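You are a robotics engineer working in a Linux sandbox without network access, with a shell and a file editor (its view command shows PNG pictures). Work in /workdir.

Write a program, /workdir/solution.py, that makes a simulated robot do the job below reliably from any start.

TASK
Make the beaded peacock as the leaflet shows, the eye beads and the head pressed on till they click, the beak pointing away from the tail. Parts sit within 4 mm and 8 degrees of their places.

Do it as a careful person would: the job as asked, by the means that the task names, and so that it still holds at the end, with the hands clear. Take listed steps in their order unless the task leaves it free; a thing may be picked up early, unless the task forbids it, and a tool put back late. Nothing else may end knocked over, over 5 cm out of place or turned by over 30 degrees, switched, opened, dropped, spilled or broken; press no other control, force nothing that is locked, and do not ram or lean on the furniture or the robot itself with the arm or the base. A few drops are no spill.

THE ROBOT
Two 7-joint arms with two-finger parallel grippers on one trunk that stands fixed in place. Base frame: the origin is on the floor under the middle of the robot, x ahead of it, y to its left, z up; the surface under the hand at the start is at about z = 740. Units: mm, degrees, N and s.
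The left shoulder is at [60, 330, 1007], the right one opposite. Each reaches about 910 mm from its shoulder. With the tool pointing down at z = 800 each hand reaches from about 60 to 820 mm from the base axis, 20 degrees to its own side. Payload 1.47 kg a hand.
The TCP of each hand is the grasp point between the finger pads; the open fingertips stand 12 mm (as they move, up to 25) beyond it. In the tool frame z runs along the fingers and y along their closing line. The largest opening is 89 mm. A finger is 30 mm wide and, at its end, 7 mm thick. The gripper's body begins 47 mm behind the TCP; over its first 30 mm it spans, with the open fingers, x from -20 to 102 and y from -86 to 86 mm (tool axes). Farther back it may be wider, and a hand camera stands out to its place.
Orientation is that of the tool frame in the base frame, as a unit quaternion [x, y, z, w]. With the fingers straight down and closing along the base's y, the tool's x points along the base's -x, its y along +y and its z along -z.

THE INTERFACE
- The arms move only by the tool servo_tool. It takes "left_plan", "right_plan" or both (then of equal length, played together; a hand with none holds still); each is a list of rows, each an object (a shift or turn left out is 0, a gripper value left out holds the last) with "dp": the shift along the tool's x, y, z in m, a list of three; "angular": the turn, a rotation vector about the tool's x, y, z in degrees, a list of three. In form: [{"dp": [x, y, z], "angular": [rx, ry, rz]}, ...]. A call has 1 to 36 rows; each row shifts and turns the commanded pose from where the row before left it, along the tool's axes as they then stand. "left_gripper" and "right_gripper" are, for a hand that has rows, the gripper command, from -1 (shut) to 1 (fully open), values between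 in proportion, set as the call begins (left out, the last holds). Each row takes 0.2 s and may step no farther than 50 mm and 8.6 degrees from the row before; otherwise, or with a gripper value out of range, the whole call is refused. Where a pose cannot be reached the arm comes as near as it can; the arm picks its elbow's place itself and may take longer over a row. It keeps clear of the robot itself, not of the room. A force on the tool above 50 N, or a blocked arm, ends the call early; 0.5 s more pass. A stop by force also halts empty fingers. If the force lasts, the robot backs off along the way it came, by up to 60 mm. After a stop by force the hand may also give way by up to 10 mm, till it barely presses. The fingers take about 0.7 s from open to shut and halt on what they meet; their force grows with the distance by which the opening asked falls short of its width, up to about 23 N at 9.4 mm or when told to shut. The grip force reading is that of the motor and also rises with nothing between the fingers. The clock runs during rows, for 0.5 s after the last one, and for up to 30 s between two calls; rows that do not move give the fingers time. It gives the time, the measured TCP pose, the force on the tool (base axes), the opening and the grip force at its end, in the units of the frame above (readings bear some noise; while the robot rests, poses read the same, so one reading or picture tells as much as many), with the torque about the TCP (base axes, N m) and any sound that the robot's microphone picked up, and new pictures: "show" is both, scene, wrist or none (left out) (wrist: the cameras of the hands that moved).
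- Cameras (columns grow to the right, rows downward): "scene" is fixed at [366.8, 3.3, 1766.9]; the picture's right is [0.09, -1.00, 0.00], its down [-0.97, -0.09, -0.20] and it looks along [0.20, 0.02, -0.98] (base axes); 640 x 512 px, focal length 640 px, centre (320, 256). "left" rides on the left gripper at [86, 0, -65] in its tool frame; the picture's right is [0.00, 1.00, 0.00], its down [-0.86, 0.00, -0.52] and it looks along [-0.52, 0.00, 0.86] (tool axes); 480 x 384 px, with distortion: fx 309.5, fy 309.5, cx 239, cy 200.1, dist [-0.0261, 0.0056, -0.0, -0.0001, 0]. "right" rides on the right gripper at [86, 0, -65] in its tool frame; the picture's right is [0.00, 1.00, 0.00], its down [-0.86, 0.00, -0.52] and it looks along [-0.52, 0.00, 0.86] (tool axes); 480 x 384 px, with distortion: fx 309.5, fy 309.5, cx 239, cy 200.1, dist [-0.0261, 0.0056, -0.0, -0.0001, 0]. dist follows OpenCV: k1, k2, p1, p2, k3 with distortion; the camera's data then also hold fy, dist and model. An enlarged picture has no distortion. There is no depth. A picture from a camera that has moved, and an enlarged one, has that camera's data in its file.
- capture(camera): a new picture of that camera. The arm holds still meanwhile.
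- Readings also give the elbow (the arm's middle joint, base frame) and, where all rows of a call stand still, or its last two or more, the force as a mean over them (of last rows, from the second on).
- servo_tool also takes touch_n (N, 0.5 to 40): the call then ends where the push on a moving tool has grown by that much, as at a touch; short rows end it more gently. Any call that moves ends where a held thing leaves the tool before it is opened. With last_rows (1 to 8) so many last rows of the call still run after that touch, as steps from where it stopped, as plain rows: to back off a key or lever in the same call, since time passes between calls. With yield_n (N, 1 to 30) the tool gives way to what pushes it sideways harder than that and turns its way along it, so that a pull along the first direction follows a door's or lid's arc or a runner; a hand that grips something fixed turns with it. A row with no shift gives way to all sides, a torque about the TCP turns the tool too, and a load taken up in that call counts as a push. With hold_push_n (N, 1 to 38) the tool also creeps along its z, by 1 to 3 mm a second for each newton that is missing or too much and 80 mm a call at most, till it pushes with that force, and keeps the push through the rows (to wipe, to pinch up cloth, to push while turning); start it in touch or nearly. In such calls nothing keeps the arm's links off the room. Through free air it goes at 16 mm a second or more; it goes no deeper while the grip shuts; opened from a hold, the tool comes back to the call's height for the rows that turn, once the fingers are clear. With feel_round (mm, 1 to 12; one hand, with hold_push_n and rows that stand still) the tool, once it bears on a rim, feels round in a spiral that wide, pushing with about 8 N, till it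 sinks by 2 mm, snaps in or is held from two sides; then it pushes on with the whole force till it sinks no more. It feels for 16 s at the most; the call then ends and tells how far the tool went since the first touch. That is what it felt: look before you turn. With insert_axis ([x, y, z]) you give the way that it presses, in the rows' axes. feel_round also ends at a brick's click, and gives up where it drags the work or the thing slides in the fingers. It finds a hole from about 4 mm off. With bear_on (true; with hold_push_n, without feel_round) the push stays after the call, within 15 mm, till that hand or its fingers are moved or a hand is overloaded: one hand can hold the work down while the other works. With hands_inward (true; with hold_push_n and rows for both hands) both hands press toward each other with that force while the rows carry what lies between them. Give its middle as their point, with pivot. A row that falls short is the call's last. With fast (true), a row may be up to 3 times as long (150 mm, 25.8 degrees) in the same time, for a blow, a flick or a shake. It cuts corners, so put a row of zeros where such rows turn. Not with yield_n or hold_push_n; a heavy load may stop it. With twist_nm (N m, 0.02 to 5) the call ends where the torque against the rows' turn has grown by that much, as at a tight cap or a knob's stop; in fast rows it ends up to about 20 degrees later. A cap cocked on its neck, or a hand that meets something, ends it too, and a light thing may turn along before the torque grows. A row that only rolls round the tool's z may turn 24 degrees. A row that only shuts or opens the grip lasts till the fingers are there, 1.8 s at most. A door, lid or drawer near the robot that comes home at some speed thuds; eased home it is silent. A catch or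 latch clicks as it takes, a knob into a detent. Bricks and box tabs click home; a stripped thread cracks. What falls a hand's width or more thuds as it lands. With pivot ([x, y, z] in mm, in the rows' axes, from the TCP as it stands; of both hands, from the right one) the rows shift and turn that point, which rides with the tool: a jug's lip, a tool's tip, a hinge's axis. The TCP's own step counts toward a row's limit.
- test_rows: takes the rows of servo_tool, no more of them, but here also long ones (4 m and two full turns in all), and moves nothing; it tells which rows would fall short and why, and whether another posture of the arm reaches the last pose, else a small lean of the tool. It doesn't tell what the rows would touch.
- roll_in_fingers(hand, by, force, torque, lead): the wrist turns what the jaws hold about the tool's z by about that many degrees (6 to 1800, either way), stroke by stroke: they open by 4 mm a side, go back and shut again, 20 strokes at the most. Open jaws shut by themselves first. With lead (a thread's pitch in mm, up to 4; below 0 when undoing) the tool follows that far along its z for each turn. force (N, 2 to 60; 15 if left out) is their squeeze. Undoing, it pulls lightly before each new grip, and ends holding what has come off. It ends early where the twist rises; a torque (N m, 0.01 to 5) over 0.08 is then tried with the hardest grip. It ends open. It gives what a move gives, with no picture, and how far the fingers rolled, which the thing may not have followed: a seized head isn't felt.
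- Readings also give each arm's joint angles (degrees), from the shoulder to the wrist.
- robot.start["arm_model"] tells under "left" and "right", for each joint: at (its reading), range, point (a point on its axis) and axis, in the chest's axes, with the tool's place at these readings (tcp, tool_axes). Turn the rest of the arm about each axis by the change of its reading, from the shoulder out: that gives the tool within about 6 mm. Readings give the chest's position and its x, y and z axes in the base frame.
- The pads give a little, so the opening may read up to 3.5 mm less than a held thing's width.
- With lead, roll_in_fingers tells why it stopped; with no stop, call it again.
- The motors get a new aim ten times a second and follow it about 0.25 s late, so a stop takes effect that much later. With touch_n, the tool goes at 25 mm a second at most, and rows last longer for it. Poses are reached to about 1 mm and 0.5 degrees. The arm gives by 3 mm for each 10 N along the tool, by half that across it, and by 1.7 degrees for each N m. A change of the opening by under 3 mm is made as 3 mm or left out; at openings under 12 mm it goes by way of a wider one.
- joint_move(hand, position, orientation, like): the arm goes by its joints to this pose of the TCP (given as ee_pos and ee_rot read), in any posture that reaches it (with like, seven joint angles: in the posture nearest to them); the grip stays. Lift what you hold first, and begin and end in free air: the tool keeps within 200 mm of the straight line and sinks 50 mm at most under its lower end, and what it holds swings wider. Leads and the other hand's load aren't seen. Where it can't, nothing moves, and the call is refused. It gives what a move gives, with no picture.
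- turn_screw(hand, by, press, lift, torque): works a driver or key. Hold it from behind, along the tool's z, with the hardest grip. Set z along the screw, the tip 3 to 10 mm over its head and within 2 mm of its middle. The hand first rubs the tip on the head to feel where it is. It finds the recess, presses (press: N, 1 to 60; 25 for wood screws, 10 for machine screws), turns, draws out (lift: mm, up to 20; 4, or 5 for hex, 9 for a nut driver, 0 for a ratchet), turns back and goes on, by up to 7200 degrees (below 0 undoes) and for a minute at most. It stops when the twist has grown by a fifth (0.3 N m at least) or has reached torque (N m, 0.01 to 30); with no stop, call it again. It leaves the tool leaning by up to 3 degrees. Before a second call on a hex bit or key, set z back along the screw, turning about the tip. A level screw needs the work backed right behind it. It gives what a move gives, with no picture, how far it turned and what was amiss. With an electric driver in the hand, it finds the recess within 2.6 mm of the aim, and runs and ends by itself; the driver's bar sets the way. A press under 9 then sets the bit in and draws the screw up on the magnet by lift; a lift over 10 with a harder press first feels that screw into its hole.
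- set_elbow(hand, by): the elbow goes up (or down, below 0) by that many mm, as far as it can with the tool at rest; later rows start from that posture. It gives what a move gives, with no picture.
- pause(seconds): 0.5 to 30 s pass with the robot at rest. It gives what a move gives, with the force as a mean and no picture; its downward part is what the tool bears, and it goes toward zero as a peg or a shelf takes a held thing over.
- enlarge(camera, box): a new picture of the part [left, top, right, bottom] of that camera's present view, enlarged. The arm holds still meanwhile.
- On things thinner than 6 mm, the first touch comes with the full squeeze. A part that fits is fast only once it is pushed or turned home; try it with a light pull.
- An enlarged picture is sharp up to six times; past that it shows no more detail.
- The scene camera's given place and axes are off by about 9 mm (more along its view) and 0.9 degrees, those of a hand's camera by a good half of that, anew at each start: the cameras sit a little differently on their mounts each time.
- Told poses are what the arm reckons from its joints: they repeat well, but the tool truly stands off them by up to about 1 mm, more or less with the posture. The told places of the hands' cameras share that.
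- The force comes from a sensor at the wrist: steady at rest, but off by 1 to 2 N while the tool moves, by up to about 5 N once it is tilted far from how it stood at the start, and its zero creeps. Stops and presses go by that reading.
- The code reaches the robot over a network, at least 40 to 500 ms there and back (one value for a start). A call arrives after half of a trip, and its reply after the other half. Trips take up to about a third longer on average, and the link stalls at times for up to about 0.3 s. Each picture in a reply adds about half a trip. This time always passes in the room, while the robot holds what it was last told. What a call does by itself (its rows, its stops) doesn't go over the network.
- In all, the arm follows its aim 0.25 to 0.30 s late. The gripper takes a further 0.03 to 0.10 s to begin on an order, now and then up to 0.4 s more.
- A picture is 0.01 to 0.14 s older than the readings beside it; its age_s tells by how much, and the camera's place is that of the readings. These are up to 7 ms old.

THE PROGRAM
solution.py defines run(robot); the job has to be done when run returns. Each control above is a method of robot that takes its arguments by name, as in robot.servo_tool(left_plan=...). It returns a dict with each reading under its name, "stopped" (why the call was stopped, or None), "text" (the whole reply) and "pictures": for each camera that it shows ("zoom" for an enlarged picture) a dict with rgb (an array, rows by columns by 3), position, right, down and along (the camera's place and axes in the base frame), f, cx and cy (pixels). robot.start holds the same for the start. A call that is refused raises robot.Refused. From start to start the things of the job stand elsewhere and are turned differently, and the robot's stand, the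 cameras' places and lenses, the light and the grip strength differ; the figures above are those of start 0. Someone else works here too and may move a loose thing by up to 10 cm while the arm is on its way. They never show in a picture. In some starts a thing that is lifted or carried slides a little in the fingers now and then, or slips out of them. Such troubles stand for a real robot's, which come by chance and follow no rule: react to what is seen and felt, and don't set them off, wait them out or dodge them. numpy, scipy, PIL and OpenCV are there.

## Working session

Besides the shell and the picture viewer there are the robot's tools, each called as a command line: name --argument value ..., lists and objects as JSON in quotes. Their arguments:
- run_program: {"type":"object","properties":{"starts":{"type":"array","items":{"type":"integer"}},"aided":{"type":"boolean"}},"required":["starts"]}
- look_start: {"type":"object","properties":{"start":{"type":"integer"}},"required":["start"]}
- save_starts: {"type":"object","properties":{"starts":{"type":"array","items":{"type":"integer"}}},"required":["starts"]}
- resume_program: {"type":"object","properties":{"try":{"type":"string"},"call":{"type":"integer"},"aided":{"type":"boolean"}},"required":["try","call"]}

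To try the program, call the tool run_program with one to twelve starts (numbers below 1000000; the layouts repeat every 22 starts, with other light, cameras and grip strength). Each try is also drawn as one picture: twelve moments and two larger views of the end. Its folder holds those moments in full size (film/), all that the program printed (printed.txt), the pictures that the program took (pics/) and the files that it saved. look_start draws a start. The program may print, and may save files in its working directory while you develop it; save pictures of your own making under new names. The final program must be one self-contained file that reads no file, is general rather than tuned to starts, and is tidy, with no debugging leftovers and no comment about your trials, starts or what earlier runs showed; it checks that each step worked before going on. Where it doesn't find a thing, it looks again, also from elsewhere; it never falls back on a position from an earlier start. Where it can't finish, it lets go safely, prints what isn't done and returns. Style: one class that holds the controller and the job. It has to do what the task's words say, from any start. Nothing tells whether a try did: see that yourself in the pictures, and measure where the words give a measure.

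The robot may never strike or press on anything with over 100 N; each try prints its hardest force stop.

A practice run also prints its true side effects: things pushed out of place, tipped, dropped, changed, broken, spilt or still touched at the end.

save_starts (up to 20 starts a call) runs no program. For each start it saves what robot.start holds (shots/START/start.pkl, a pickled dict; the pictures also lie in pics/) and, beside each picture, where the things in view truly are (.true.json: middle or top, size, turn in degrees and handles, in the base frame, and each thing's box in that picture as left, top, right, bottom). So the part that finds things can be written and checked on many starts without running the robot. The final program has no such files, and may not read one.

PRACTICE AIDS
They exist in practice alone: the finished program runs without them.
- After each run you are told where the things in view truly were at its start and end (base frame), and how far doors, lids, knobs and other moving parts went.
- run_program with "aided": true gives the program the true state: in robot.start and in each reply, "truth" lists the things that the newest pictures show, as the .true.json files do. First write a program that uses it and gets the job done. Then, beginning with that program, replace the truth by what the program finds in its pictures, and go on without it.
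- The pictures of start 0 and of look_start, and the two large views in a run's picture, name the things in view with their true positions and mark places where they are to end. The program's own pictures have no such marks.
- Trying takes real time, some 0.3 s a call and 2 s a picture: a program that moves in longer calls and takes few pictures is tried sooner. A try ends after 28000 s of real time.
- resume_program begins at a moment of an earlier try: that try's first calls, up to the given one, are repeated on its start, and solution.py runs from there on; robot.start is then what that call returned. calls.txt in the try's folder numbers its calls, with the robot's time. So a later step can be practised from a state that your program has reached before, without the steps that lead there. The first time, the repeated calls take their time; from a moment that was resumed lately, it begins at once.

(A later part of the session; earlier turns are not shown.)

```bash
cd /workdir && cat src/a_base.py src/b_init.py
```

```text
"""Assembles the beaded peacock. Units are mm, degrees and N, in the robot's base frame."""
from types import SimpleNamespace as Record

import cv2
import numpy as np
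from scipy.spatial.transform import Rotation

X, Y, Z = np.eye(3)
HANDS = ("left", "right")
OTHER = {"left": "right", "right": "left"}
TABLE = 740.0

# A part's z runs from its foot, the end that goes on first, to its top. The head's x is its beak.
# Profiles are (height, radius) pairs, each of one convex piece.
SILK = [(-17, 5.8), (-12, 7.7), (-7, 8.8), (-2, 9.25), (2, 9.25), (7, 8.8), (12, 7.7), (17, 5.8)]
PROFILES = {
    "quill": [[(-24, 5), (-23, 5.8), (-1, 5.8), (0, 5)], [(0, 2), (48, 2), (50, 1)],
              [(-50, 1), (-48, 2), (-24, 2)]],
    "navy": [SILK],
    "teal": [SILK],
    "eye": [[(-20.5, 7), (-14, 12), (-9, 13.6), (-4, 13.9), (0, 13.8), (4, 13), (9, 11.4), (14, 8.3),
             (17.5, 6), (20, 2)]],
    "body": [[(-21, 6), (-19, 10.9), (-16, 13.8), (-12, 16.3), (-7, 18.2), (-2.5, 18.9), (2.5, 18.9),
              (7, 18.2), (12, 16.3), (16, 13.8), (19, 10.9), (21, 6)]],
    "head": [[(-25, 8.7), (9, 6.4)]],
}
HEAD_BALL = ((1.9, 0, 15.6), 9.25)
HEAD_BEAK = ((10.9, 0, 14.8), 3.4, (22.8, 0, 12.6))
HEAD_CREST = ((-0.1, 0, 34.75), (-5.8, 0, 32.8), (-10.5, 0, 28.9))
FOOT = {kind: min(h for piece in pieces for h, _ in piece) for kind, pieces in PROFILES.items()}
# Where the fingers may close: heights on the part's axis, and depths behind the fingertips.
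GRIP_HEIGHTS = {"quill": (26,), "navy": (0,), "teal": (0,), "eye": (-3,), "body": (0,), "head": (-8, 0)}
GRIP_DEPTHS = {"quill": (12, 6, 3), "navy": (12, 6.5, 4), "teal": (12, 6.5, 4), "eye": (15, 9, 5),
               "body": (16, 11, 7), "head": (14, 6, 4)}
# How to close on a part: which of those depths, how far off the pads' middle, the room to spare, and the cost.
GRIP_STYLES = ((0, 0, 10, 0.0), (1, 0, 10, 0.4), (1, 8, 10, 0.7), (1, -8, 10, 0.7), (1, 0, 5, 1.0),
               (1, 8, 5, 1.4), (1, -8, 5, 1.4), (2, 0, 5, 2.5), (2, 10, 5, 3.0), (2, -10, 5, 3.0))

# The plinth's frame lies on the table under its middle, with y from the post toward the tail.
SLAB = np.array([85.0, 58.0, 24.5])
HUB, HUB_RADIUS, HUB_HALF = np.array([0.0, 26.0, 37.0]), 40.0, 9.0
HOLE_ANGLES = (-44, -22, 0, 22, 44)
POST, POST_TOP, POST_SEAT = np.array([0.0, -24.0, 0.0]), 89.5, 35.0
QUILL_SEAT = 73.5
BOARD_HEIGHT = 9.0

LIFT = 50.0
OPEN_AIR = 24.0
HAND_BALLS = np.array([[0, 0, -5, 60], [0, -40, -65, 60], [0, 40, -65, 60], [0, 0, -130, 70], [80, 0, -90, 45]], float)

CAMERA_PLACE = np.array([86.0, 0.0, -65.0])
CAMERA_AXES = np.array([[0, -0.8557, -0.5174], [1, 0, 0], [0, -0.5174, 0.8557]])


def unit(v):
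    v = np.asarray(v, float)
    return v / np.maximum(np.linalg.norm(v, axis=-1, keepdims=True), 1e-9)


def length(v):
    return np.linalg.norm(v, axis=-1)


def turn(axis, degrees=1.0):
    """The rotation by `degrees` times the length of `axis`; both may be stacks."""
    vector = np.asarray(axis, float) * np.radians(degrees)[..., None]
    return Rotation.from_rotvec(vector.reshape(-1, 3)).as_matrix().reshape(vector.shape + (3,))


def turn_vector(R):
    """The rotation vectors of rotation matrices, in degrees."""
    return np.degrees(Rotation.from_matrix(R.reshape(-1, 3, 3)).as_rotvec()).reshape(R.shape[:-1])


def angle(a, b):
    return np.degrees(np.arccos(np.clip((unit(a) * unit(b)).sum(-1), -1, 1)))


def angle_about(axis, a, b):
    """The signed angle from a to b, seen along a unit axis."""
    return np.degrees(np.arctan2((np.cross(a, b) * axis).sum(-1),
                                 (a * b).sum(-1) - (a * axis).sum(-1) * (b * axis).sum(-1)))


def frame(z, x=X):
    """Axes with the given z, and with x as near to the given one as it can be."""
    z = unit(z)
    x = np.asarray(x, float) + [1e-5, 2e-5, 3e-5]
    x = unit(x - z * (x * z).sum(-1, keepdims=True))
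    return np.stack(np.broadcast_arrays(x, np.cross(z, x), z), -1)


def apply(R, v):
    return (R @ np.asarray(v, float)[..., None])[..., 0]


def ring(centre, axis, radius, count=32):
    t = np.linspace(0, 2 * np.pi, count, endpoint=False)
    return np.asarray(centre, float) + radius * np.c_[np.cos(t), np.sin(t)] @ frame(axis)[:, :2].T


def lathe(profile, count=32):
    return np.vstack([ring(h * Z, Z, r, count) for h, r in profile])


def ball(centre, radius, count=24):
    t = np.linspace(0, np.pi, count // 2 + 1)
    return centre + lathe(zip(radius * np.cos(t), radius * np.sin(t)), count)


def string(start, end, radius, step=4.0):
    """A row of balls (x, y, z, radius) from start to end."""
    points = np.linspace(start, end, int(length(np.subtract(end, start)) / step) + 2)
    return np.c_[points, np.full(len(points), radius)]


def filling(kind):
    """Balls that fill a part, in its own frame."""
    if kind == "quill":
        return np.vstack([string(-48 * Z, 48 * Z, 2, 3), string(-20 * Z, -4 * Z, 6, 3)])
    heights, radii = np.array(PROFILES[kind][0], float).T
    fine = np.linspace(heights[0], heights[-1], 80)
    at = np.arange(heights[0] + 3, heights[-1] - 2, 3.0)
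    inner = np.hypot(at[:, None] - fine, np.interp(fine, heights, radii)).min(1)
    ends = np.minimum(at - heights[0], heights[-1] - at) + 1.5
    balls = [np.c_[np.outer(at, Z), np.minimum(inner, ends)]]
    if kind == "head":
        balls += [np.r_[HEAD_BALL], string(HEAD_BEAK[0], HEAD_BEAK[2], 2.2, 3)]
        balls += [string(HEAD_BALL[0], tip, 2) for tip in HEAD_CREST]
    return np.vstack(balls)


FILLING = {kind: filling(kind) for kind in PROFILES}


def placed(balls, p, R):
    return np.concatenate([p[..., None, :] + balls[:, :3] @ np.swapaxes(R, -1, -2),
                           np.broadcast_to(balls[:, 3:], p.shape[:-1] + (len(balls), 1))], -1)


def fingertip(opening):
    """How far the fingertips stand beyond the TCP."""
    return 25.5 - 13 * (opening / 89) ** 3


def hand_boxes(opening):
    """The gripper as boxes in the tool frame, mirrored in y; indexed by box, low or high, axis and opening."""
    t, w = fingertip(opening), opening / 2
    boxes = [
        [(-15.5, w, t - 40), (15.5, w + 7, t)],
        [(-9, w + 6, t - 46), (9, w + 13.5, t - 9)],
        [(-15, w + 2, -47), (15, w + 21, t - 39)],
        [(-8, w + 15, -60), (8, w + 37, t - 51)],
        [(-9, 40, -92), (9, 55 + 0.78 * w, -34 - 0.54 * w)],
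        [(-29, -54, -85), (29, 54, -44)],
        [(-40, -52, -185), (40, 52, -85)],
        [(-59, -20, -123), (-30, 20, -79)],
        [(70, -16, -102), (113, 16, -61)],
        [(30, -9, -128), (80, 9, -88)],
    ]
    return np.array([[[0 * w + value for value in corner] for corner in box] for box in boxes], np.float32)


def box_gap(points, low, high):
    """The signed distance of points from a box."""
    x, y, z = (np.maximum(low[i] - points[..., i], points[..., i] - high[i]) for i in range(3))
    outside = np.sqrt(np.maximum(x, 0) ** 2 + np.maximum(y, 0) ** 2 + np.maximum(z, 0) ** 2)
    return outside + np.minimum(np.maximum(np.maximum(x, y), z), 0)


def corners(low, high):
    return np.array([[x, y, z] for x in (low[0], high[0]) for y in (low[1], high[1]) for z in (low[2], high[2])])


def hand_gap(points, opening):
    """The signed distance of points, given in the tool frame, from the gripper."""
    mirrored = np.concatenate([points[..., :1], abs(points[..., 1:2]), points[..., 2:]], -1)
    return np.min([box_gap(mirrored, low, high) for low, high in hand_boxes(opening)], 0)


def pieces_of(kind):
    """The convex pieces of a part, as clouds of surface points."""
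    pieces = [lathe(profile, 16 if kind == "quill" else 32) for profile in PROFILES[kind]]
    if kind == "head":
        root, radius, tip = HEAD_BEAK
        along = np.subtract(tip, root)
        pieces += [ball(*HEAD_BALL), np.vstack([ring(root, along, radius, 12), ring(tip, along, 0.4, 12)])]
        pieces += [ball(centre, 2.0, 12) for centre in HEAD_CREST]
    return pieces


def grasp_table(kind):
    """All ways to hold a part: the tool's pose (p, R) in the part's frame, the width and a cost.

    Grasps of one family differ only by a turn about the axis of a round part."""
    skin = [lathe(zip(np.linspace(piece[0][0], piece[-1][0], 50), np.interp(
        np.linspace(piece[0][0], piece[-1][0], 50), *np.array(piece, float).T)), 24) for piece in PROFILES[kind]]
    skin = np.vstack(skin + pieces_of(kind))
    rolls = np.arange(0, 360, 15)
    rows = []
    for height in GRIP_HEIGHTS[kind]:
        for rank, aside, spare, price in GRIP_STYLES:
            depth = GRIP_DEPTHS[kind][rank]
            for slant in range(-120, 121, 15):
                for group in (rolls[:, None] if kind == "head" else [rolls]):
                    R = turn(Z, group) @ turn(Y, 180.0 + slant)
                    x, y, z = ((skin - height * Z) @ R[0] + aside * X).T
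                    pad = (abs(x) < 15.5) & (z < depth) & (z > depth - 40)
                    width = np.ptp(y[pad])
                    behind = (abs(x) < 16) & (z <= depth - 40)
                    if (abs(y[pad].max() + y[pad].min()) > 1 or width > (5 if kind == "quill" else 99)
                            or (abs(y[behind]) > width / 2 + 2).any() or (z < depth - 66).any()):
                        continue
                    p = height * Z - R @ (aside, 0, fingertip(width) - depth)
                    cost = price + 0.6 * (abs(slant) > 100) + 0.2 * (abs(slant) < 10)
                    rows.append([p, R] + [np.full(len(p), v) for v in (len(rows), width, max(width + spare, 13), cost)])
    p, R, family, width, opening, cost = (np.concatenate(column) for column in zip(*rows))
    return Record(p=p, R=R, family=family, width=width, opening=opening, cost=cost)


class Peacock:
    """The controller and the job."""

    def __init__(self, robot):
        self.robot, self.now = robot, robot.start
        self.arms = {hand: self.read_arm(hand) for hand in HANDS}
        for hand, side in zip(HANDS, (1, -1)):
            p, R = np.array([440.0, 330 * side, 1030]), frame(X - 2 * Z, X)
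            self.arms[hand].home = Record(p=p, R=R, q=self.inverse(hand, p[None], R[None])[0][0])
        self.aim = {hand: self.pose(hand) for hand in HANDS}
        self.mounts = {hand: (CAMERA_PLACE, CAMERA_AXES) for hand in HANDS}
        self.held = {hand: None for hand in HANDS}
        self.grasps = {kind: grasp_table(kind) for kind in PROFILES}
        self.parts, self.boards, self.plinth, self.leaflet = [], [], None, 790.0

    def read_arm(self, hand):
        """The arm's geometry in the base frame, with joint ranges that leave some room."""
        model = self.now["arm_model"][hand]
        origin, chest = np.array(self.now["chest position"]), np.array(self.now["chest axes"])
        low, high = np.array(model["range"]).T
        tool = np.array(model["tool_axes"]) @ chest
        return Record(at=np.array(model["at"]), points=origin + np.array(model["point"]) @ chest,
                      axes=unit(np.array(model["axis"]) @ chest), tcp=origin + np.array(model["tcp"]) @ chest,
                      tool=frame(tool[2], tool[0]),
                      low=np.maximum(low + 4, [-120, -100, -150, 38, -155, -80, -180]),
                      high=np.minimum(high - 4, [120, 110, 150, 170, 155, 120, 180]))
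```

```bash
cd /workdir && cat src/c_arm.py src/d_plan.py
```

```text
    # ---------------------------------------------------------------- kinematics

    def forward(self, hand, q):
        """Tool poses, and the joints' points and axes, at a stack of joint angles."""
        model = self.arms[hand]
        R, p = np.tile(np.eye(3), (len(q), 1, 1)), np.zeros((len(q), 3))
        points, axes = [], []
        for point, axis, step in zip(model.points, model.axes, np.radians(q - model.at).T):
            points.append(p + R @ point)
            axes.append(R @ axis)
            K = np.cross(np.eye(3), axis)
            R = R @ (np.eye(3) + np.sin(step)[:, None, None] * K + (1 - np.cos(step))[:, None, None] * (K @ K))
            p = points[-1] - R @ point
        return p + R @ model.tcp, R @ model.tool, np.stack(points, 1), np.stack(axes, 1)

    def inverse(self, hand, p, R, seed=None):
        """Joint angles for a stack of poses, elbow up unless seeded, and the strain of each (inf: no reach)."""
        if seed is not None:
            return self.converge(hand, p, R, np.array(np.broadcast_to(seed, (len(p), 7)), float), 0)
        guesses = self.first_guesses(hand, p, R)
        q, strain = self.converge(hand, np.tile(p, (3, 1)), np.tile(R, (3, 1, 1)), guesses, 1)
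        best = strain.reshape(3, -1).argmin(0) * len(p) + np.arange(len(p))
        return q[best], strain[best]

    def converge(self, hand, p, R, q, easing):
        """Damped least squares from q; `easing` lets the spare joint drift toward an upright elbow."""
        model = self.arms[hand]
        pull = easing * np.array([0, 0, 0.3, 0, 0.08, 0, 0.03])
        for step in range(30 if easing else 12):
            at, axes_now, points, axes = self.forward(hand, q)
            error = np.c_[(p - at) / 200, np.radians(turn_vector(R @ axes_now.transpose(0, 2, 1)))]
            J = np.concatenate([np.cross(axes, at[:, None] - points) / 200, axes], 2)
            drift = -np.radians(q) * pull * (step < 22)
            damped = J.transpose(0, 2, 1) @ J + 0.002 * np.eye(6)
            change = drift + (J @ np.linalg.solve(damped, (error - (drift[:, None] @ J)[:, 0])[..., None]))[..., 0]
            q = q + np.degrees(change / np.maximum(1, abs(change).max(1, keepdims=True) / 0.5))
            q = np.clip(q, model.low, model.high)
        room = np.minimum(q - model.low, model.high - q)
        strain = (np.maximum(0, 1 - room / 20) ** 2).sum(1) * 2 + (q[:, 2] / 90) ** 2 + (q[:, 4] / 170) ** 2
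        return q, np.where((length(error) < 0.004) & (points[:, 5, 2] > TABLE + 70), strain, np.inf)

    def first_guesses(self, hand, p, R):
        """Three stacks of joint angles near the poses: the wrist unrolled, and rolled either way."""
        model = self.arms[hand]
        out = p - 240 * R[:, :, 2] - model.points[0]
        far = np.clip(length(out) - 40, 220, 620)
        bend = np.degrees(np.arccos((far ** 2 - 298 ** 2 - 351 ** 2) / (2 * 298 * 351)))
        q = np.zeros((len(p), 7))
        q[:, 0] = np.degrees(np.arctan2(out[:, 1], out[:, 0])) * np.sign(model.axes[0, 2])
        q[:, 1] = angle(out, Z) - 0.55 * bend - 10
        q[:, 3] = bend + 23
        axes = self.forward(hand, q)[3]
        roll = angle_about(axes[:, 4], axes[:, 5], np.cross(axes[:, 4], R[:, :, 2]))
        q, R = np.tile(q, (3, 1)), np.tile(R, (3, 1, 1))
        q[len(p):, 4] = np.r_[roll, roll - 180 * np.sign(roll)]
        for joint, column in ((5, 2), (6, 0)):
            _, now, _, axes = self.forward(hand, q)
            q[:, joint] = angle_about(axes[:, joint], now[:, :, column], R[:, :, column])
        return np.clip(q, model.low, model.high)

    def arm_balls(self, hand, q):
        """Balls round the upper arm, the forearm and the wrist."""
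        p, R, points, _ = self.forward(hand, q)
        knuckle = p - 247 * R[:, :, 2]
        centres = [np.linspace(points[:, 0], points[:, 2], 4)[1:], np.linspace(points[:, 3], points[:, 5], 7),
                   [(points[:, 5] + knuckle) / 2, knuckle, p - 200 * R[:, :, 2]]]
        centres = np.concatenate(centres).transpose(1, 0, 2)
        return np.concatenate([centres, np.broadcast_to(np.r_[[62] * 10, 55, 52, 46][:, None], (len(q), 13, 1))], 2)

    # ---------------------------------------------------------------- obstacles

    def obstacles(self, without=()):
        """Everything on the table, as balls and as boxes (p, R, low corner, high corner)."""
        balls = [placed(FILLING[part.kind], part.p, part.R) for part in self.parts
                 if part.state != "held" and not any(part is other for other in without)]
        boxes = [(TABLE * Z, np.eye(3), np.array([-3e3, -3e3, -500]), np.array([3e3, 3e3, 0]))]
        blocks = [(board.p, board.R, *block) for board in self.boards for block in board.blocks]
        balls += [board.pegs for board in self.boards]
        if self.plinth:
            p, R = self.plinth.p, self.plinth.R
            blocks.append((p, R, SLAB * [-1, -1, 0], SLAB))
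            hub = [HUB + turn(Y, a) @ Z * r + y * Y for r, step in ((35, 8), (20, 30))
                   for a in range(-104, 105, step) for y in (-4.5, 4.5)]
            fixed = [np.c_[hub, np.full(len(hub), 5.5)], string(POST + 25 * Z, POST + (POST_TOP - 2) * Z, 2, 3),
                     np.r_[POST + 24 * Z, 12]]
            balls.append(placed(np.vstack(fixed), p, R))
        for p, R, low, high in blocks:
            top = corners(low, high)[[1, 3, 7, 5, 1]]
            balls.append(placed(np.vstack([string(a, b, 0, 6) for a, b in zip(top, top[1:])]), p, R))
        boxes += blocks
        boxes.append((np.array([self.leaflet, 0, TABLE]), turn(Y, 28), np.array([0, -700, -50]),
                      np.array([300, 700, 400])))
        return Record(balls=np.vstack(balls + [np.zeros((0, 4))]), boxes=boxes)

    @staticmethod
    def ball_clearance(world, balls):
        """The least gap between each set of a stack of balls and the world."""
        centres, radii = balls[..., :3], balls[..., 3]
        gap = np.min([box_gap((centres - p) @ R, low, high) for p, R, low, high in world.boxes], 0)
        flat = centres.reshape(-1, 3)
        near = world.balls[box_gap(world.balls[:, :3], flat.min(0), flat.max(0)) < radii.max() + world.balls[:, 3] + 40]
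        if len(near):
            squares = (flat ** 2).sum(1)[:, None] + (near[:, :3] ** 2).sum(1) - 2 * flat @ near[:, :3].T
            gap = np.minimum(gap, (np.sqrt(np.maximum(squares, 0)) - near[:, 3]).min(1).reshape(gap.shape))
        return (gap - radii).min(-1)

    @staticmethod
    def clearance(world, p, R, opening):
        """The least gap between the gripper and the world, at a stack of poses."""
        opening = np.broadcast_to(np.float32(opening), len(p))
        points = np.vstack([corners(low, high) for low, high in hand_boxes(opening)]).transpose(2, 0, 1)
        points = p[:, None] + np.hstack([points, points * [1, -1, 1]]) @ R.transpose(0, 2, 1)
        gap = np.min([box_gap((points - at) @ axes, low, high).min(1) for at, axes, low, high in world.boxes], 0)
        local = (world.balls[:, :3] @ R - (p[:, None] @ R)).astype(np.float32)
        pose, index = np.nonzero(box_gap(local, np.float32([-60, -92, -185]), np.float32([115, 92, 26]))
                                 < world.balls[:, 3] + 30)
        np.minimum.at(gap, pose, hand_gap(local[pose, index], opening[pose]) - world.balls[index, 3])
        return np.minimum(gap, 30)

    def path_clearance(self, world, p, R, opening, shifts):
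        """The least clearance over shifted copies of the poses; a blocked pose is not followed further."""
        gap = np.full(len(p), 30.0)
        for shift in shifts:
            free = gap > 0
            if free.any():
                gap[free] = np.minimum(gap[free], self.clearance(world, (p + shift)[free], R[free], opening[free]))
        return gap

    # ---------------------------------------------------------------- planning

    def holding_costs(self, hand, world, grasps, p, R, way):
        """For each grasp, the cost of bringing a part along `way` to or from (p, R), and the joint angles
        at the far end of that way."""
        at, axes = p + grasps.p @ R.T, R @ grasps.R
        cost, angles = np.full(len(at), np.inf), np.zeros((len(at), 7))
        index = np.flatnonzero(axes[:, 2, 2] < 0.1)
        gap = self.path_clearance(world, at[index], axes[index], grasps.opening[index],
                                  np.linspace(0 * way, way, int(length(way) / 18) + 2))
        index, gap = index[gap > 1], gap[gap > 1]
        gap = np.minimum(gap, self.path_clearance(world, at[index], axes[index], grasps.opening[index],
                                                  [-d * axes[index, :, 2] for d in (18, 40)]))
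        index, gap = index[gap > 1], gap[gap > 1]
        if not len(index):
            return cost, angles
        _, first, alike = np.unique(axes[index].round(3).reshape(-1, 9) + 0.0, True, True, axis=0)
        seeds = self.inverse(hand, at[index[first]] + way, axes[index[first]])[0]
        far, far_strain = self.inverse(hand, at[index] + way, axes[index], seeds[alike.ravel()])
        near, near_strain = self.inverse(hand, at[index], axes[index], far)
        arm_gap = np.minimum(*(self.ball_clearance(world, self.arm_balls(hand, q)) for q in (far, near)))
        cost[index] = (np.maximum(far_strain, near_strain) + 3 * np.maximum(0, 1 - (gap - 1) / 5) ** 2
                       + (30 - gap) / 40 + np.maximum(0, angle(axes[index, :, 2], -Z) / 30 - 2)
                       + np.where((arm_gap > 0) & (abs(far - near).max(1) < 50), 0, np.inf))
        angles[index] = far
        return cost, angles

    def picking_costs(self, hand, part):
        cost, angles = self.holding_costs(hand, self.obstacles(), self.grasps[part.kind], part.p, part.R, LIFT * Z)
        return cost + self.grasps[part.kind].cost, angles

    def placing_costs(self, hand, part, site):
        """For each grasp, the cost of the best way to put the part at the site with it."""
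        grasps = self.grasps[part.kind]
        cost = self.holding_costs(hand, self.obstacles([part]), grasps, site.p, site.R, site.way)[0]
        best = np.full(grasps.family[-1] + 1, np.inf)
        np.minimum.at(best, grasps.family, cost)
        return best[grasps.family]
```

```bash
cd /workdir && cat src/e_move.py dev/exp1.py
```

```text
    # ---------------------------------------------------------------- motion

    def pose(self, hand):
        return np.array(self.now[hand + "_ee_pos"], float), Rotation.from_quat(self.now[hand + "_ee_rot"]).as_matrix()

    def joints(self, hand):
        return np.array(self.now[hand + "_joint angles"], float)

    def opening(self, hand):
        return self.now[hand + "_opening"]

    def force(self, hand):
        return np.array(self.now[hand + "_wrist_force"], float)

    def note(self, hand, reply, p, R):
        """Takes in a reply. Rows count from the commanded pose, which a stop or a shortfall resets."""
        self.now = reply
        at, axes = self.pose(hand)
        slack = 2.5 + 0.4 * length(self.force(hand))
        kept = not reply["stopped"] and length(at - p) < slack and length(turn_vector(axes @ R.T)) < slack / 2
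        self.aim[hand] = (p, R) if kept else (at, axes)
        return kept

    def glide(self, hand, p, R=None, step=40.0, opening=None, **options):
        """Moves the tool in a straight line; tells whether it got there."""
        start, axes = self.aim[hand]
        R = axes if R is None else R
        swing = turn_vector(axes.T @ R)
        count = int(np.clip(np.ceil(max(length(p - start) / step, length(swing) / 7)), 1, 36))
        rows = [{"dp": ((p - start) @ axes @ turn(swing * i / count) / count / 1000).tolist(),
                 "angular": (swing / count).tolist()} for i in range(count)]
        if opening is not None:
            options[hand + "_gripper"] = float(np.clip(opening / 44.5 - 1, -1, 1))
        return self.note(hand, self.robot.servo_tool(**{hand + "_plan": rows}, **options), p, R)

    def shift(self, hand, by, **options):
        return self.glide(hand, self.aim[hand][0] + by, **options)

    def set_opening(self, hand, opening):
        """Opens or shuts the fingers and waits till they stand."""
        command = float(np.clip(opening / 44.5 - 1, -1, 1))
        for _ in range(4):
            before = self.opening(hand)
            reply = self.robot.servo_tool(**{hand + "_plan": [{}] * 4, hand + "_gripper": command})
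            self.note(hand, reply, *self.aim[hand])
            if abs(self.opening(hand) - opening) < 2 or abs(self.opening(hand) - before) < 1 \
                    or reply[hand + "_gripper_force"] > 15:
                break

    def surroundings(self, hand):
        """The obstacles for a moving arm, the other arm among them."""
        world, other = self.obstacles(), OTHER[hand]
        world.balls = np.vstack([world.balls, self.arm_balls(other, self.joints(other)[None])[0],
                                 placed(HAND_BALLS, *self.pose(other))])
        return world

    def freedom(self, hand, world, q, p, R):
        """The least gap between the world and the arm, its gripper and its load, along a path."""
        gap = np.minimum(self.clearance(world, p, R, self.opening(hand)),
                         self.ball_clearance(world, self.arm_balls(hand, q)) + 15)
        load = self.held[hand]
        if load:
            gap = np.minimum(gap, self.ball_clearance(world, placed(placed(FILLING[load.kind], *load.grip), p, R)))
        return gap

    def exits(self, hand, world, q, p, R):
        """Points in the open that the tool reaches from p in a free, straight line: (distance, point, joints)."""
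        inward = unit((self.arms[hand].points[0] - p) * [1, 1, 0])
        ways = [Z, -R[:, 2], unit(Z + 0.7 * inward), unit(Z - R[:, 2])]
        if self.held[hand]:
            ways.append(R @ self.held[hand].grip[1][:, 2])
        distances = np.r_[0:40:8, 40:200:20]
        found = []
        for way in ways:
            points, axes = p + np.outer(distances, way), np.tile(R, (len(distances), 1, 1))
            angles, strain = self.inverse(hand, points, axes, q)
            gap = self.freedom(hand, world, angles, points, axes)
            free = np.cumprod((gap > min(gap[0] - 0.5, 4)) & (np.isfinite(strain) | (distances == 0)))
            clear = np.flatnonzero(free & (gap > OPEN_AIR))
            if len(clear):
                found += [(distances[i], points[i], angles[i]) for i in {clear[0], clear[len(clear) // 3], clear[-1]}]
        return list({tuple(point.round()): (d, point, angles) for d, point, angles in found}.values())

    def swing_is_free(self, hand, world, start, end):
        q = np.linspace(start, end, int(abs(end - start).max() / 3) + 8)
        p, R = self.forward(hand, q)[:2]
        return (self.freedom(hand, world, q, p, R).min() > OPEN_AIR - 6
                and p[:, 2].min() > min(p[0, 2], p[-1, 2]) - 45)

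    def swing(self, hand, p, R, q):
        """Goes by the joints to a pose, in the posture q."""
        try:
            reply = self.robot.joint_move(hand=hand, position=p.tolist(), like=q.tolist(),
                                          orientation=Rotation.from_matrix(R).as_quat().tolist())
        except self.robot.Refused:
            return False
        return self.note(hand, reply, p, R)

    def travel(self, hand, p, R, q):
        """Brings the tool to a pose: straight out into the open, across by the joints, and straight in."""
        world = self.surroundings(hand)
        here = self.joints(hand)
        outs = self.exits(hand, world, here, *self.aim[hand]) or [(0, self.aim[hand][0], here)]
        ins = self.exits(hand, world, q, p, R)
        pairs = sorted(((a, b) for a in outs for b in ins), key=lambda pair: pair[0][0] + pair[1][0])
        home = self.arms[hand].home
        for by_home in (False, True):
            for (out, out_p, out_q), (back, in_p, in_q) in pairs:
                stops = [out_q, home.q, in_q] if by_home else [out_q, in_q]
                if not all(self.swing_is_free(hand, world, a, b) for a, b in zip(stops, stops[1:])):
                    continue
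                if out:
                    self.glide(hand, out_p)
                if (not by_home or self.swing(hand, home.p, home.R, home.q)) and self.swing(hand, in_p, R, in_q):
                    return not back or self.glide(hand, p, R, step=25)
                break
        return False

    def go_home(self, hand):
        home = self.arms[hand].home
        return (length(self.pose(hand)[0] - home.p) < 5 or self.travel(hand, home.p, home.R, home.q)
                or self.swing(hand, home.p, home.R, home.q))

    # ---------------------------------------------------------------- placing the cameras

    def camera(self, hand, p, R):
        """The place and axes (right, down, along) of a hand's camera at a tool pose."""
        place, axes = self.mounts[hand]
        return p + R @ place, R @ axes

    def sight_gap(self, world, hand, eyes, target, skip):
        """How closely the lines from `eyes` to within `skip` of the target pass the other hand and the balls."""
        line = target + unit(eyes - target)[:, None] * np.r_[skip:70:4, 70:200:12][:, None]
        p, R = self.pose(OTHER[hand])
        gap = hand_gap((line - p) @ R, self.opening(OTHER[hand])).min(1)
        arm = self.arm_balls(OTHER[hand], self.joints(OTHER[hand])[None])[0] - [0, 0, 0, 12]
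        world = Record(balls=np.vstack([world.balls, arm]), boxes=world.boxes)
        return np.minimum(gap, self.ball_clearance(world, np.concatenate([line, 0 * line[..., :1]], 2)))

    def bring_camera(self, hand, target, distances, cost_of, slopes=(20, 35, 50, 65, 80)):
        """Points the hand's camera at the target from the free place whose `cost_of` is least."""
        ways = np.array([turn(Z, float(a)) @ turn(Y, 90.0 - slope) @ Z for slope in slopes
                         for a in range(0, 360, 15 if slope < 60 else 30)])
        eyes = np.vstack([target + d * ways for d in distances])
        cost = cost_of(eyes) + np.where(length(eyes - self.arms[hand].points[0]) < 860, 0, np.inf)
        order = np.argsort(cost)[:np.isfinite(cost).sum()]
        world, rolls = self.surroundings(hand), np.arange(0, 360, 45.0)
        place, axes = self.mounts[hand]
        options = []
        for first in range(0, len(order), 60):
            batch = order[first:first + 60]
            if len(options) > 8 and cost[batch[0]] > min(option[0] for option in options) - 0.7:
                break
            R = (frame(target - eyes[batch], Y)[:, None] @ turn(Z, rolls) @ turn(X, -4.0) @ axes.T).reshape(-1, 3, 3)
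            p, price = np.repeat(eyes[batch], len(rolls), 0) - R @ place, np.repeat(cost[batch], len(rolls))
            keep = (R[:, 2, 2] < 0.1) & (self.ball_clearance(world, placed(HAND_BALLS, p, R)) > 0)
            if keep.any():
                p, R, price = p[keep], R[keep], price[keep]
                q, strain = self.inverse(hand, p, R)
                price += strain + abs(q - self.joints(hand)).max(1) / 150
                free = np.isfinite(price) & (self.freedom(hand, world, q, p, R) > OPEN_AIR + 3)
                options += zip(price[free], p[free], R[free], q[free])
        options.sort(key=lambda option: option[0])
        return any(self.travel(hand, *option[1:]) for option in options[:18:3])

import pickle
np.set_printoptions(precision=1,suppress=True,linewidth=200)
class D(Peacock):
    def rep(s,h,tag):
        r=s.now;extra={k:v for k,v in r.items() if not k.startswith(('left','right','chest')) and k not in('text','truth','pictures','t','stopped','arm_model')}
        print(tag,h,s.pose(h)[0],'F',s.force(h),'T',r[h+'_ft_torque'],'open',s.opening(h),r[h+'_gripper_force'],(r['stopped'] or '')[:40],{k:v for k,v in extra.items() if 'stopped' not in k} or '','t',r['t'])
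    def swing(s,h,p,R,q):
        t=s.now['t'];q0=s.joints(h);ok=super().swing(h,p,R,q)
        0 and print('  swing',ok,'dq',abs(q-q0).max().round(),'dt',round(s.now['t']-t,1),'q',s.joints(h),'dev',abs(s.joints(h)-q).max().round(1),'fk',s.forward(h,s.joints(h)[None])[0][0]-s.pose(h)[0]);return ok
    def truth(s,name,near):
        r=s.robot.capture(camera='scene');L=[t for t in r['truth'] if name in t['name']]
        if L:
            t=min(L,key=lambda t:length(np.array(t['centre'])-near)); print('truth',t['name'],t['centre'],t['yaw'],t['tilt']); return t
    def pic(s,h,name,box=(90,130,390,370)):
        r=s.robot.enlarge(camera=h,box=list(box));pickle.dump({**s.now,**r},open(name+'.pkl','wb'));cv2.imwrite(name+'.png',r['pictures']['zoom']['rgb'][...,::-1])
    def watch(s,h,T,u):
        w=s.obstacles()
        print('watch',s.bring_camera(h,T,(250,320,400),lambda e:np.maximum(0,8-s.sight_gap(w,h,e,T,14))+abs(angle(e-T,u)-80)/30+length(e-T)/200))
    def take(s,h,part,site):
        g=s.grasps[part.kind];c,q=s.picking_costs(h,part);c=c+s.placing_costs(h,part,site);i=np.argmin(c);print('plan',part.kind,c[i].round(1),'a in tool',g.R[i][2])
        p,R=part.p+part.R@g.p[i],part.R@g.R[i];s.set_opening(h,g.opening[i]);part.open=g.opening[i]
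        s.go_home(OTHER[h]);assert s.travel(h,p+LIFT*Z,R,q[i])
        s.glide(h,p+12*Z);s.glide(h,p,step=4,touch_n=6);s.rep(h,'down');s.set_opening(h,0);s.rep(h,'shut')
        at,ax=s.pose(h);c=ax.T@(part.p-at);c[1]=0;part.grip=(c,g.R[i].T);part.state='held';s.held[h]=part
        s.shift(h,LIFT*Z,step=15);s.rep(h,'lift')
        rolls=np.zeros(1) if part.kind=='head' else np.arange(0,360,10.)
        G=turn(Z,rolls)@part.grip[1].T;one=Record(R=G,p=-G@c,opening=np.full(len(G),part.open))
        cost,q=s.holding_costs(h,s.obstacles(),one,site.p,site.R,site.way);j=np.argmin(cost)
        p,R=site.p+site.R@one.p[j],site.R@G[j];print('place',cost[j],R[:,2]);assert s.travel(h,p+site.way,R,q[j]);u=unit(site.way);s.watch(OTHER[h],site.p+site.way+u*(FOOT[part.kind]-6),u)
        s.shift(h,(p+site.way-s.pose(h)[0])*0.8);s.rep(h,'pre');s.pic(h,part.kind+'_pre');s.pic(OTHER[h],part.kind+'_obs',(160,136,320,264))
        return p,R
    def drop(s,h,part,site):
        s.set_opening(h,part.open);s.shift(h,-40*s.pose(h)[1][:,2],step=15);s.held[h]=None;part.state='set';part.p,part.R=site.p,site.R
        s.pic(OTHER[h],part.kind+'_after',(160,136,320,264))
    def push(s,h,u,d,seat,step=2.5,**kw):
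        s.shift(h,-u*d,step=step,**kw);s.rep(h,'push');print('     above seat',round((s.pose(h)[0]-seat)@u,1),'F along',round(s.force(h)@u,1))
def run(robot):
    s=D(robot);L,H=HANDS
    def P(k,p,a=Z,x=None):
        s.parts.append(Record(kind=k,p=np.array(p,float),R=frame(a,x if x is not None else X if a[2]>.8 else Z),state='loose'));return s.parts[-1]
    s.plinth=Record(p=np.array([592.4,-47,740]),R=turn(Z,-90.));pp,pR=s.plinth.p,s.plinth.R
    Q=[P('quill',[681.2,y+.5,799],turn(np.array([-0.75,-1.56,0]))@Z) for y in(180,96,138,222,264)]
    teal=P('teal',[532.3,139.9,757]);P('teal',[711,59,757]);P('navy',[590,264,766])
    x=pickle.load(open('/workdir/dev/eyefit.pkl','rb'))[0] if 0 else [580.8,-298.9,761.8,140.2,92.5]
    eye=P('eye',x[:3],turn(Z,x[3])@turn(Y,x[4])@Z);P('eye',[618,-372,762],Y);body=P('body',[528.5,-376.2,761])
    Rh=Rotation.from_euler('ZYZ',[33.4,89.57,121.45],degrees=True).as_matrix();head=P('head',np.array([551.64,-264.86,757.2])+25*Rh[:,2],Rh[:,2],Rh[:,0])
    s.boards=[Record(p=np.array([630,180,740.]),R=np.eye(3),blocks=[(np.array([-83,-108,0]),np.array([83,108,9])),(np.array([39,-100,0]),np.array([65,100,27]))],pegs=np.zeros((0,4))),
      Record(p=np.array([628.5,-309,740.]),R=np.eye(3),blocks=[(np.array([-83,-93,0]),np.array([83,93,9]))],pegs=np.array([[574,-279.5,753,3.]]))]
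    for h in HANDS: print('home',s.go_home(h))
    hub=pp+pR@HUB;u=pR@turn(Y,44.)@Z;u2=pR@turn(Y,46.)@Z;print(u)
    site=Record(p=hub+u*73.5,R=frame(u,X),way=u*28);seat,R=s.take(L,Q[0],site);s.push(L,u,32,seat,touch_n=4)
    for i in range(8):
        if s.force(L)@u<12: s.push(L,u,2,seat)
    s.drop(L,Q[0],site);s.truth('quill',hub)
    foot=hub+u*32-u2*8.5
    site=Record(p=foot+u2*67,R=frame(u2,X),way=u2*62);seat,R=s.take(L,teal,site);s.push(L,u2,25,seat,touch_n=4);s.push(L,u2,35,seat,step=4,touch_n=4);s.drop(L,teal,site);s.truth('teal',hub);s.truth('quill',hub)
    site=Record(p=foot+u2*104.5,R=frame(u2,X),way=u2*28);seat,R=s.take(H,eye,site);s.push(H,u2,30,seat,touch_n=4)
    for i in range(16):
        s.push(H,u2,1,seat)
        if s.force(H)@u2>38: break
    s.push(H,u2,-3,seat);s.truth('plinth',hub);s.drop(H,eye,site);s.truth('eye',hub);s.truth('teal',hub)
    post=pp+pR@POST
    site=Record(p=post+56*Z,R=np.eye(3),way=66*Z);seat,R=s.take(H,body,site);s.push(H,Z,25,seat,touch_n=4);s.push(H,Z,45,seat,step=4,touch_n=4);s.drop(H,body,site);s.truth('body',hub)
    site=Record(p=post+102*Z,R=pR@frame(Z,-Y),way=25*Z);seat,R=s.take(H,head,site);s.push(H,Z,30,seat,touch_n=4)
    for i in range(16):
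        s.push(H,Z,1,seat)
        if s.force(H)@Z>38: break
    s.drop(H,head,site);s.go_home(H);print([t for t in robot.capture(camera=L)['truth'] if 'head' in t['name']])
```

run_program --starts '[4]' --aided true

```text
start 4: the program crashed; ended at 82 s after 44 calls; force stops 0; side effects: plume is still touched; picture: runs/014_start4/film.png
truly, at the start (base frame, mm): peacock plinth middle [593.0, -47.0, 785.0], turned -90.0 degrees; quill middle [682.0, 265.0, 799.0], turned 90.0 degrees; large navy silk bead middle [590.0, 264.0, 766.0], turned 90.0 degrees; quill middle [682.0, 223.0, 799.0], turned 90.0 degrees; large teal silk bead middle [533.0, 140.0, 757.0], turned -40.0 degrees; quill middle [682.0, 181.0, 799.0], turned 90.0 degrees; large navy silk bead middle [750.0, 254.0, 757.0], turned -38.0 degrees; quill middle [682.0, 139.0, 799.0], turned 90.0 degrees; large teal silk bead middle [711.0, 59.0, 757.0], turned -35.0 degrees; quill middle [682.0, 97.0, 799.0], turned 90.0 degrees; large navy silk bead middle [765.0, 127.0, 757.0], turned -65.0 degrees; lapis body bead middle [529.0, -376.0, 761.0], turned -147.0 degrees; eye bead middle [740.0, -261.0, 753.0], turned -128.0 degrees; eye bead middle [702.0, -358.0, 762.0], turned 9.0 degrees; eye bead middle [749.0, -353.0, 753.0], turned -84.0 degrees; eye bead middle [581.0, -299.0, 762.0], turned 59.0 degrees
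truly, at the end (base frame, mm): peacock plinth middle [593.0, -47.0, 785.0], turned -90.0 degrees; quill middle [681.0, 265.0, 799.0], turned 90.0 degrees; large navy silk bead middle [590.0, 264.0, 766.0], turned 90.0 degrees; quill middle [681.0, 223.0, 799.0], turned 90.0 degrees; large teal silk bead middle [533.0, 140.0, 986.0], turned -40.0 degrees; quill middle [619.0, -95.0, 826.0], turned 31.0 degrees; large navy silk bead middle [750.0, 254.0, 757.0], turned -38.0 degrees; quill middle [681.0, 139.0, 799.0], turned 90.0 degrees; large teal silk bead middle [711.0, 59.0, 757.0], turned -35.0 degrees; quill middle [681.0, 97.0, 799.0], turned 90.0 degrees; large navy silk bead middle [765.0, 127.0, 757.0], turned -65.0 degrees; lapis body bead middle [529.0, -376.0, 761.0], turned -147.0 degrees; eye bead middle [740.0, -261.0, 753.0], turned -128.0 degrees; eye bead middle [702.0, -358.0, 762.0], turned 9.0 degrees; eye bead middle [749.0, -353.0, 753.0], turned -84.0 degrees; eye bead middle [581.0, -299.0, 762.0], turned 59.0 degrees
 [ 614.8 -114.4  859.9] F [ 0.9 -0.1  0.1] T [0.01, 0.04, -0.02] open 3.8 25.3   t 42.6
     above seat -3.1 F along 0.1
push left [ 614.8 -113.4  858.7] F [ 0.2 -0.1  0.1] T [0.04, 0.05, 0.01] open 3.8 26.0   t 43.6
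     above seat -4.7 F along 0.1
push left [ 614.5 -113.1  858.5] F [ 0.2 -1.3  2.6] T [0.05, 0.03, -0.01] open 3.8 25.3   t 44.5
     above seat -5.0 F along 2.8
push left [ 614.3 -113.1  858.7] F [ 0.8 -3.   3.8] T [0.03, -0.04, -0.04] open 3.8 25.5   t 45.5
     above seat -4.9 F along 4.8
push left [ 614.2 -112.8  858.9] F [ 0.9 -4.8  5.2] T [0.01, -0.05, -0.04] open 3.8 25.6   t 46.5
     above seat -5.0 F along 7.1
push left [ 614.1 -112.7  859. ] F [ 1.2 -5.8  5.7] T [-0.02, -0.04, -0.04] open 3.8 25.2   t 47.5
     above seat -5.0 F along 8.1
push left [ 614.  -112.6  859. ] F [ 0.7 -6.3  7.6] T [-0.01, -0.02, -0.03] open 3.8 25.7   t 48.5
     above seat -5.0 F along 9.8
push left [ 613.8 -112.3  859. ] F [ 0.4 -7.1  8.4] T [-0.01, -0.01, -0.02] open 3.8 25.7   t 49.4
     above seat -5.2 F along 11.0
push left [ 613.7 -112.2  859.1] F [ 0.  -8.5 10.1] T [-0.03, 0.01, -0.01] open 3.8 25.4   t 50.5
     above seat -5.2 F along 13.2
truth quill [619.0, -95.0, 826.0] 31.0 45
plan teal 2.0 a in tool [ 0.7  0.  -0.7]
down left [525.  141.9 776.4] F [0.  0.1 0. ] T [-0.01, 0.02, 0.0] open 28.2 0.2   t 75.3
shut left [524.9 142.  776.3] F [0. 0. 0.] T [-0.02, 0.0, 0.0] open 18.2 28.3   t 77.1
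lift left [524.  142.2 825. ] F [ 0.  -0.1  0.2] T [0.01, 0.04, 0.01] open 18.2 28.2   t 78.7
place 0.5394825601421042 [ 0.5  0.2 -0.9]
Traceback (most recent call last):
  File "solution.py", line 635, in run
    site=Record(p=foot+u2*67,R=frame(u2,X),way=u2*62);seat,R=s.take(L,teal,site);s.push(L,u2,25,seat,touch_n=4);s.push(L,u2,35,seat,step=4,touch_n=4);s.drop(L,teal,site);s.truth('teal',hub);s.truth('quill',hub)
                                                             ~~~~~~^^^^^^^^^^^^^
  File "solution.py", line 608, in take
    p,R=site.p+site.R@one.p[j],site.R@G[j];print('place',cost[j],R[:,2]);assert s.travel(h,p+site.way,R,q[j]);u=unit(site.way);s.watch(OTHER[h],site.p+site.way+u*(FOOT[part.kind]-6),u)
                                                                                ~~~~~~~~^^^^^^^^^^^^^^^^^^^^^
AssertionError
```

```bash
cd /workdir && cat runs/014_start4/printed.txt | head -40; tail -12 runs/014_start4/calls.txt | cut -c1-400; ls runs/014_start4
```

```text
home True
home True
[ 0.  -0.7  0.7]
plan quill 0.8 a in tool [ 0.7  0.  -0.7]
down left [671.  183.4 834.7] F [ 0.3 -0.2 -0.3] T [0.0, 0.02, 0.01] open 13.4 0.1   t 18.7
shut left [671.  183.5 834.8] F [ 0.5  0.1 -0.2] T [0.01, 0.0, 0.0] open 3.8 25.6   t 20.5
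lift left [670.6 183.2 884.4] F [ 0.1 -0.1 -0.4] T [0.0, 0.0, 0.0] open 3.8 25.9   t 22.1
place 0.0077254184534700015 [ 0.3  0.  -1. ]
watch True
pre left [ 614.9 -136.8  881.9] F [ 0.3  0.  -0.3] T [-0.01, 0.04, 0.0] open 3.8 25.1   t 38.5
push left [ 614.8 -114.4  859.9] F [ 0.9 -0.1  0.1] T [0.01, 0.04, -0.02] open 3.8 25.3   t 42.6
     above seat -3.1 F along 0.1
push left [ 614.8 -113.4  858.7] F [ 0.2 -0.1  0.1] T [0.04, 0.05, 0.01] open 3.8 26.0   t 43.6
     above seat -4.7 F along 0.1
push left [ 614.5 -113.1  858.5] F [ 0.2 -1.3  2.6] T [0.05, 0.03, -0.01] open 3.8 25.3   t 44.5
     above seat -5.0 F along 2.8
push left [ 614.3 -113.1  858.7] F [ 0.8 -3.   3.8] T [0.03, -0.04, -0.04] open 3.8 25.5   t 45.5
     above seat -4.9 F along 4.8
push left [ 614.2 -112.8  858.9] F [ 0.9 -4.8  5.2] T [0.01, -0.05, -0.04] open 3.8 25.6   t 46.5
     above seat -5.0 F along 7.1
push left [ 614.1 -112.7  859. ] F [ 1.2 -5.8  5.7] T [-0.02, -0.04, -0.04] open 3.8 25.2   t 47.5
     above seat -5.0 F along 8.1
push left [ 614.  -112.6  859. ] F [ 0.7 -6.3  7.6] T [-0.01, -0.02, -0.03] open 3.8 25.7   t 48.5
     above seat -5.0 F along 9.8
push left [ 613.8 -112.3  859. ] F [ 0.4 -7.1  8.4] T [-0.01, -0.01, -0.02] open 3.8 25.7   t 49.4
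     above seat -5.2 F along 11.0
push left [ 613.7 -112.2  859.1] F [ 0.  -8.5 10.1] T [-0.03, 0.01, -0.01] open 3.8 25.4   t 50.5
     above seat -5.2 F along 13.2
truth quill [619.0, -95.0, 826.0] 31.0 45
plan teal 2.0 a in tool [ 0.7  0.  -0.7]
down left [525.  141.9 776.4] F [0.  0.1 0. ] T [-0.01, 0.02, 0.0] open 28.2 0.2   t 75.3
shut left [524.9 142.  776.3] F [0. 0. 0.] T [-0.02, 0.0, 0.0] open 18.2 28.3   t 77.1
lift left [524.  142.2 825. ] F [ 0.  -0.1  0.2] T [0.01, 0.04, 0.01] open 18.2 28.2   t 78.7
place 0.5394825601421042 [ 0.5  0.2 -0.9]
Traceback (most recent call last):
  File "solution.py", line 635, in run
31 54.8 s capture
32 59.2 s servo_tool
33 61.3 s servo_tool
34 65.1 s joint_move
35 67.5 s servo_tool
36 69.6 s servo_tool
37 72.8 s joint_move
38 73.9 s servo_tool
39 75.3 s servo_tool
40 77.1 s servo_tool
41 78.7 s servo_tool
42 81.9 s servo_tool
calls.txt
film
film.png
pics
printed.txt
quill_after.pkl
quill_after.png
quill_obs.pkl
quill_obs.png
quill_pre.pkl
quill_pre.png
solution.py
```

View /workdir/runs/014_start4/film.png

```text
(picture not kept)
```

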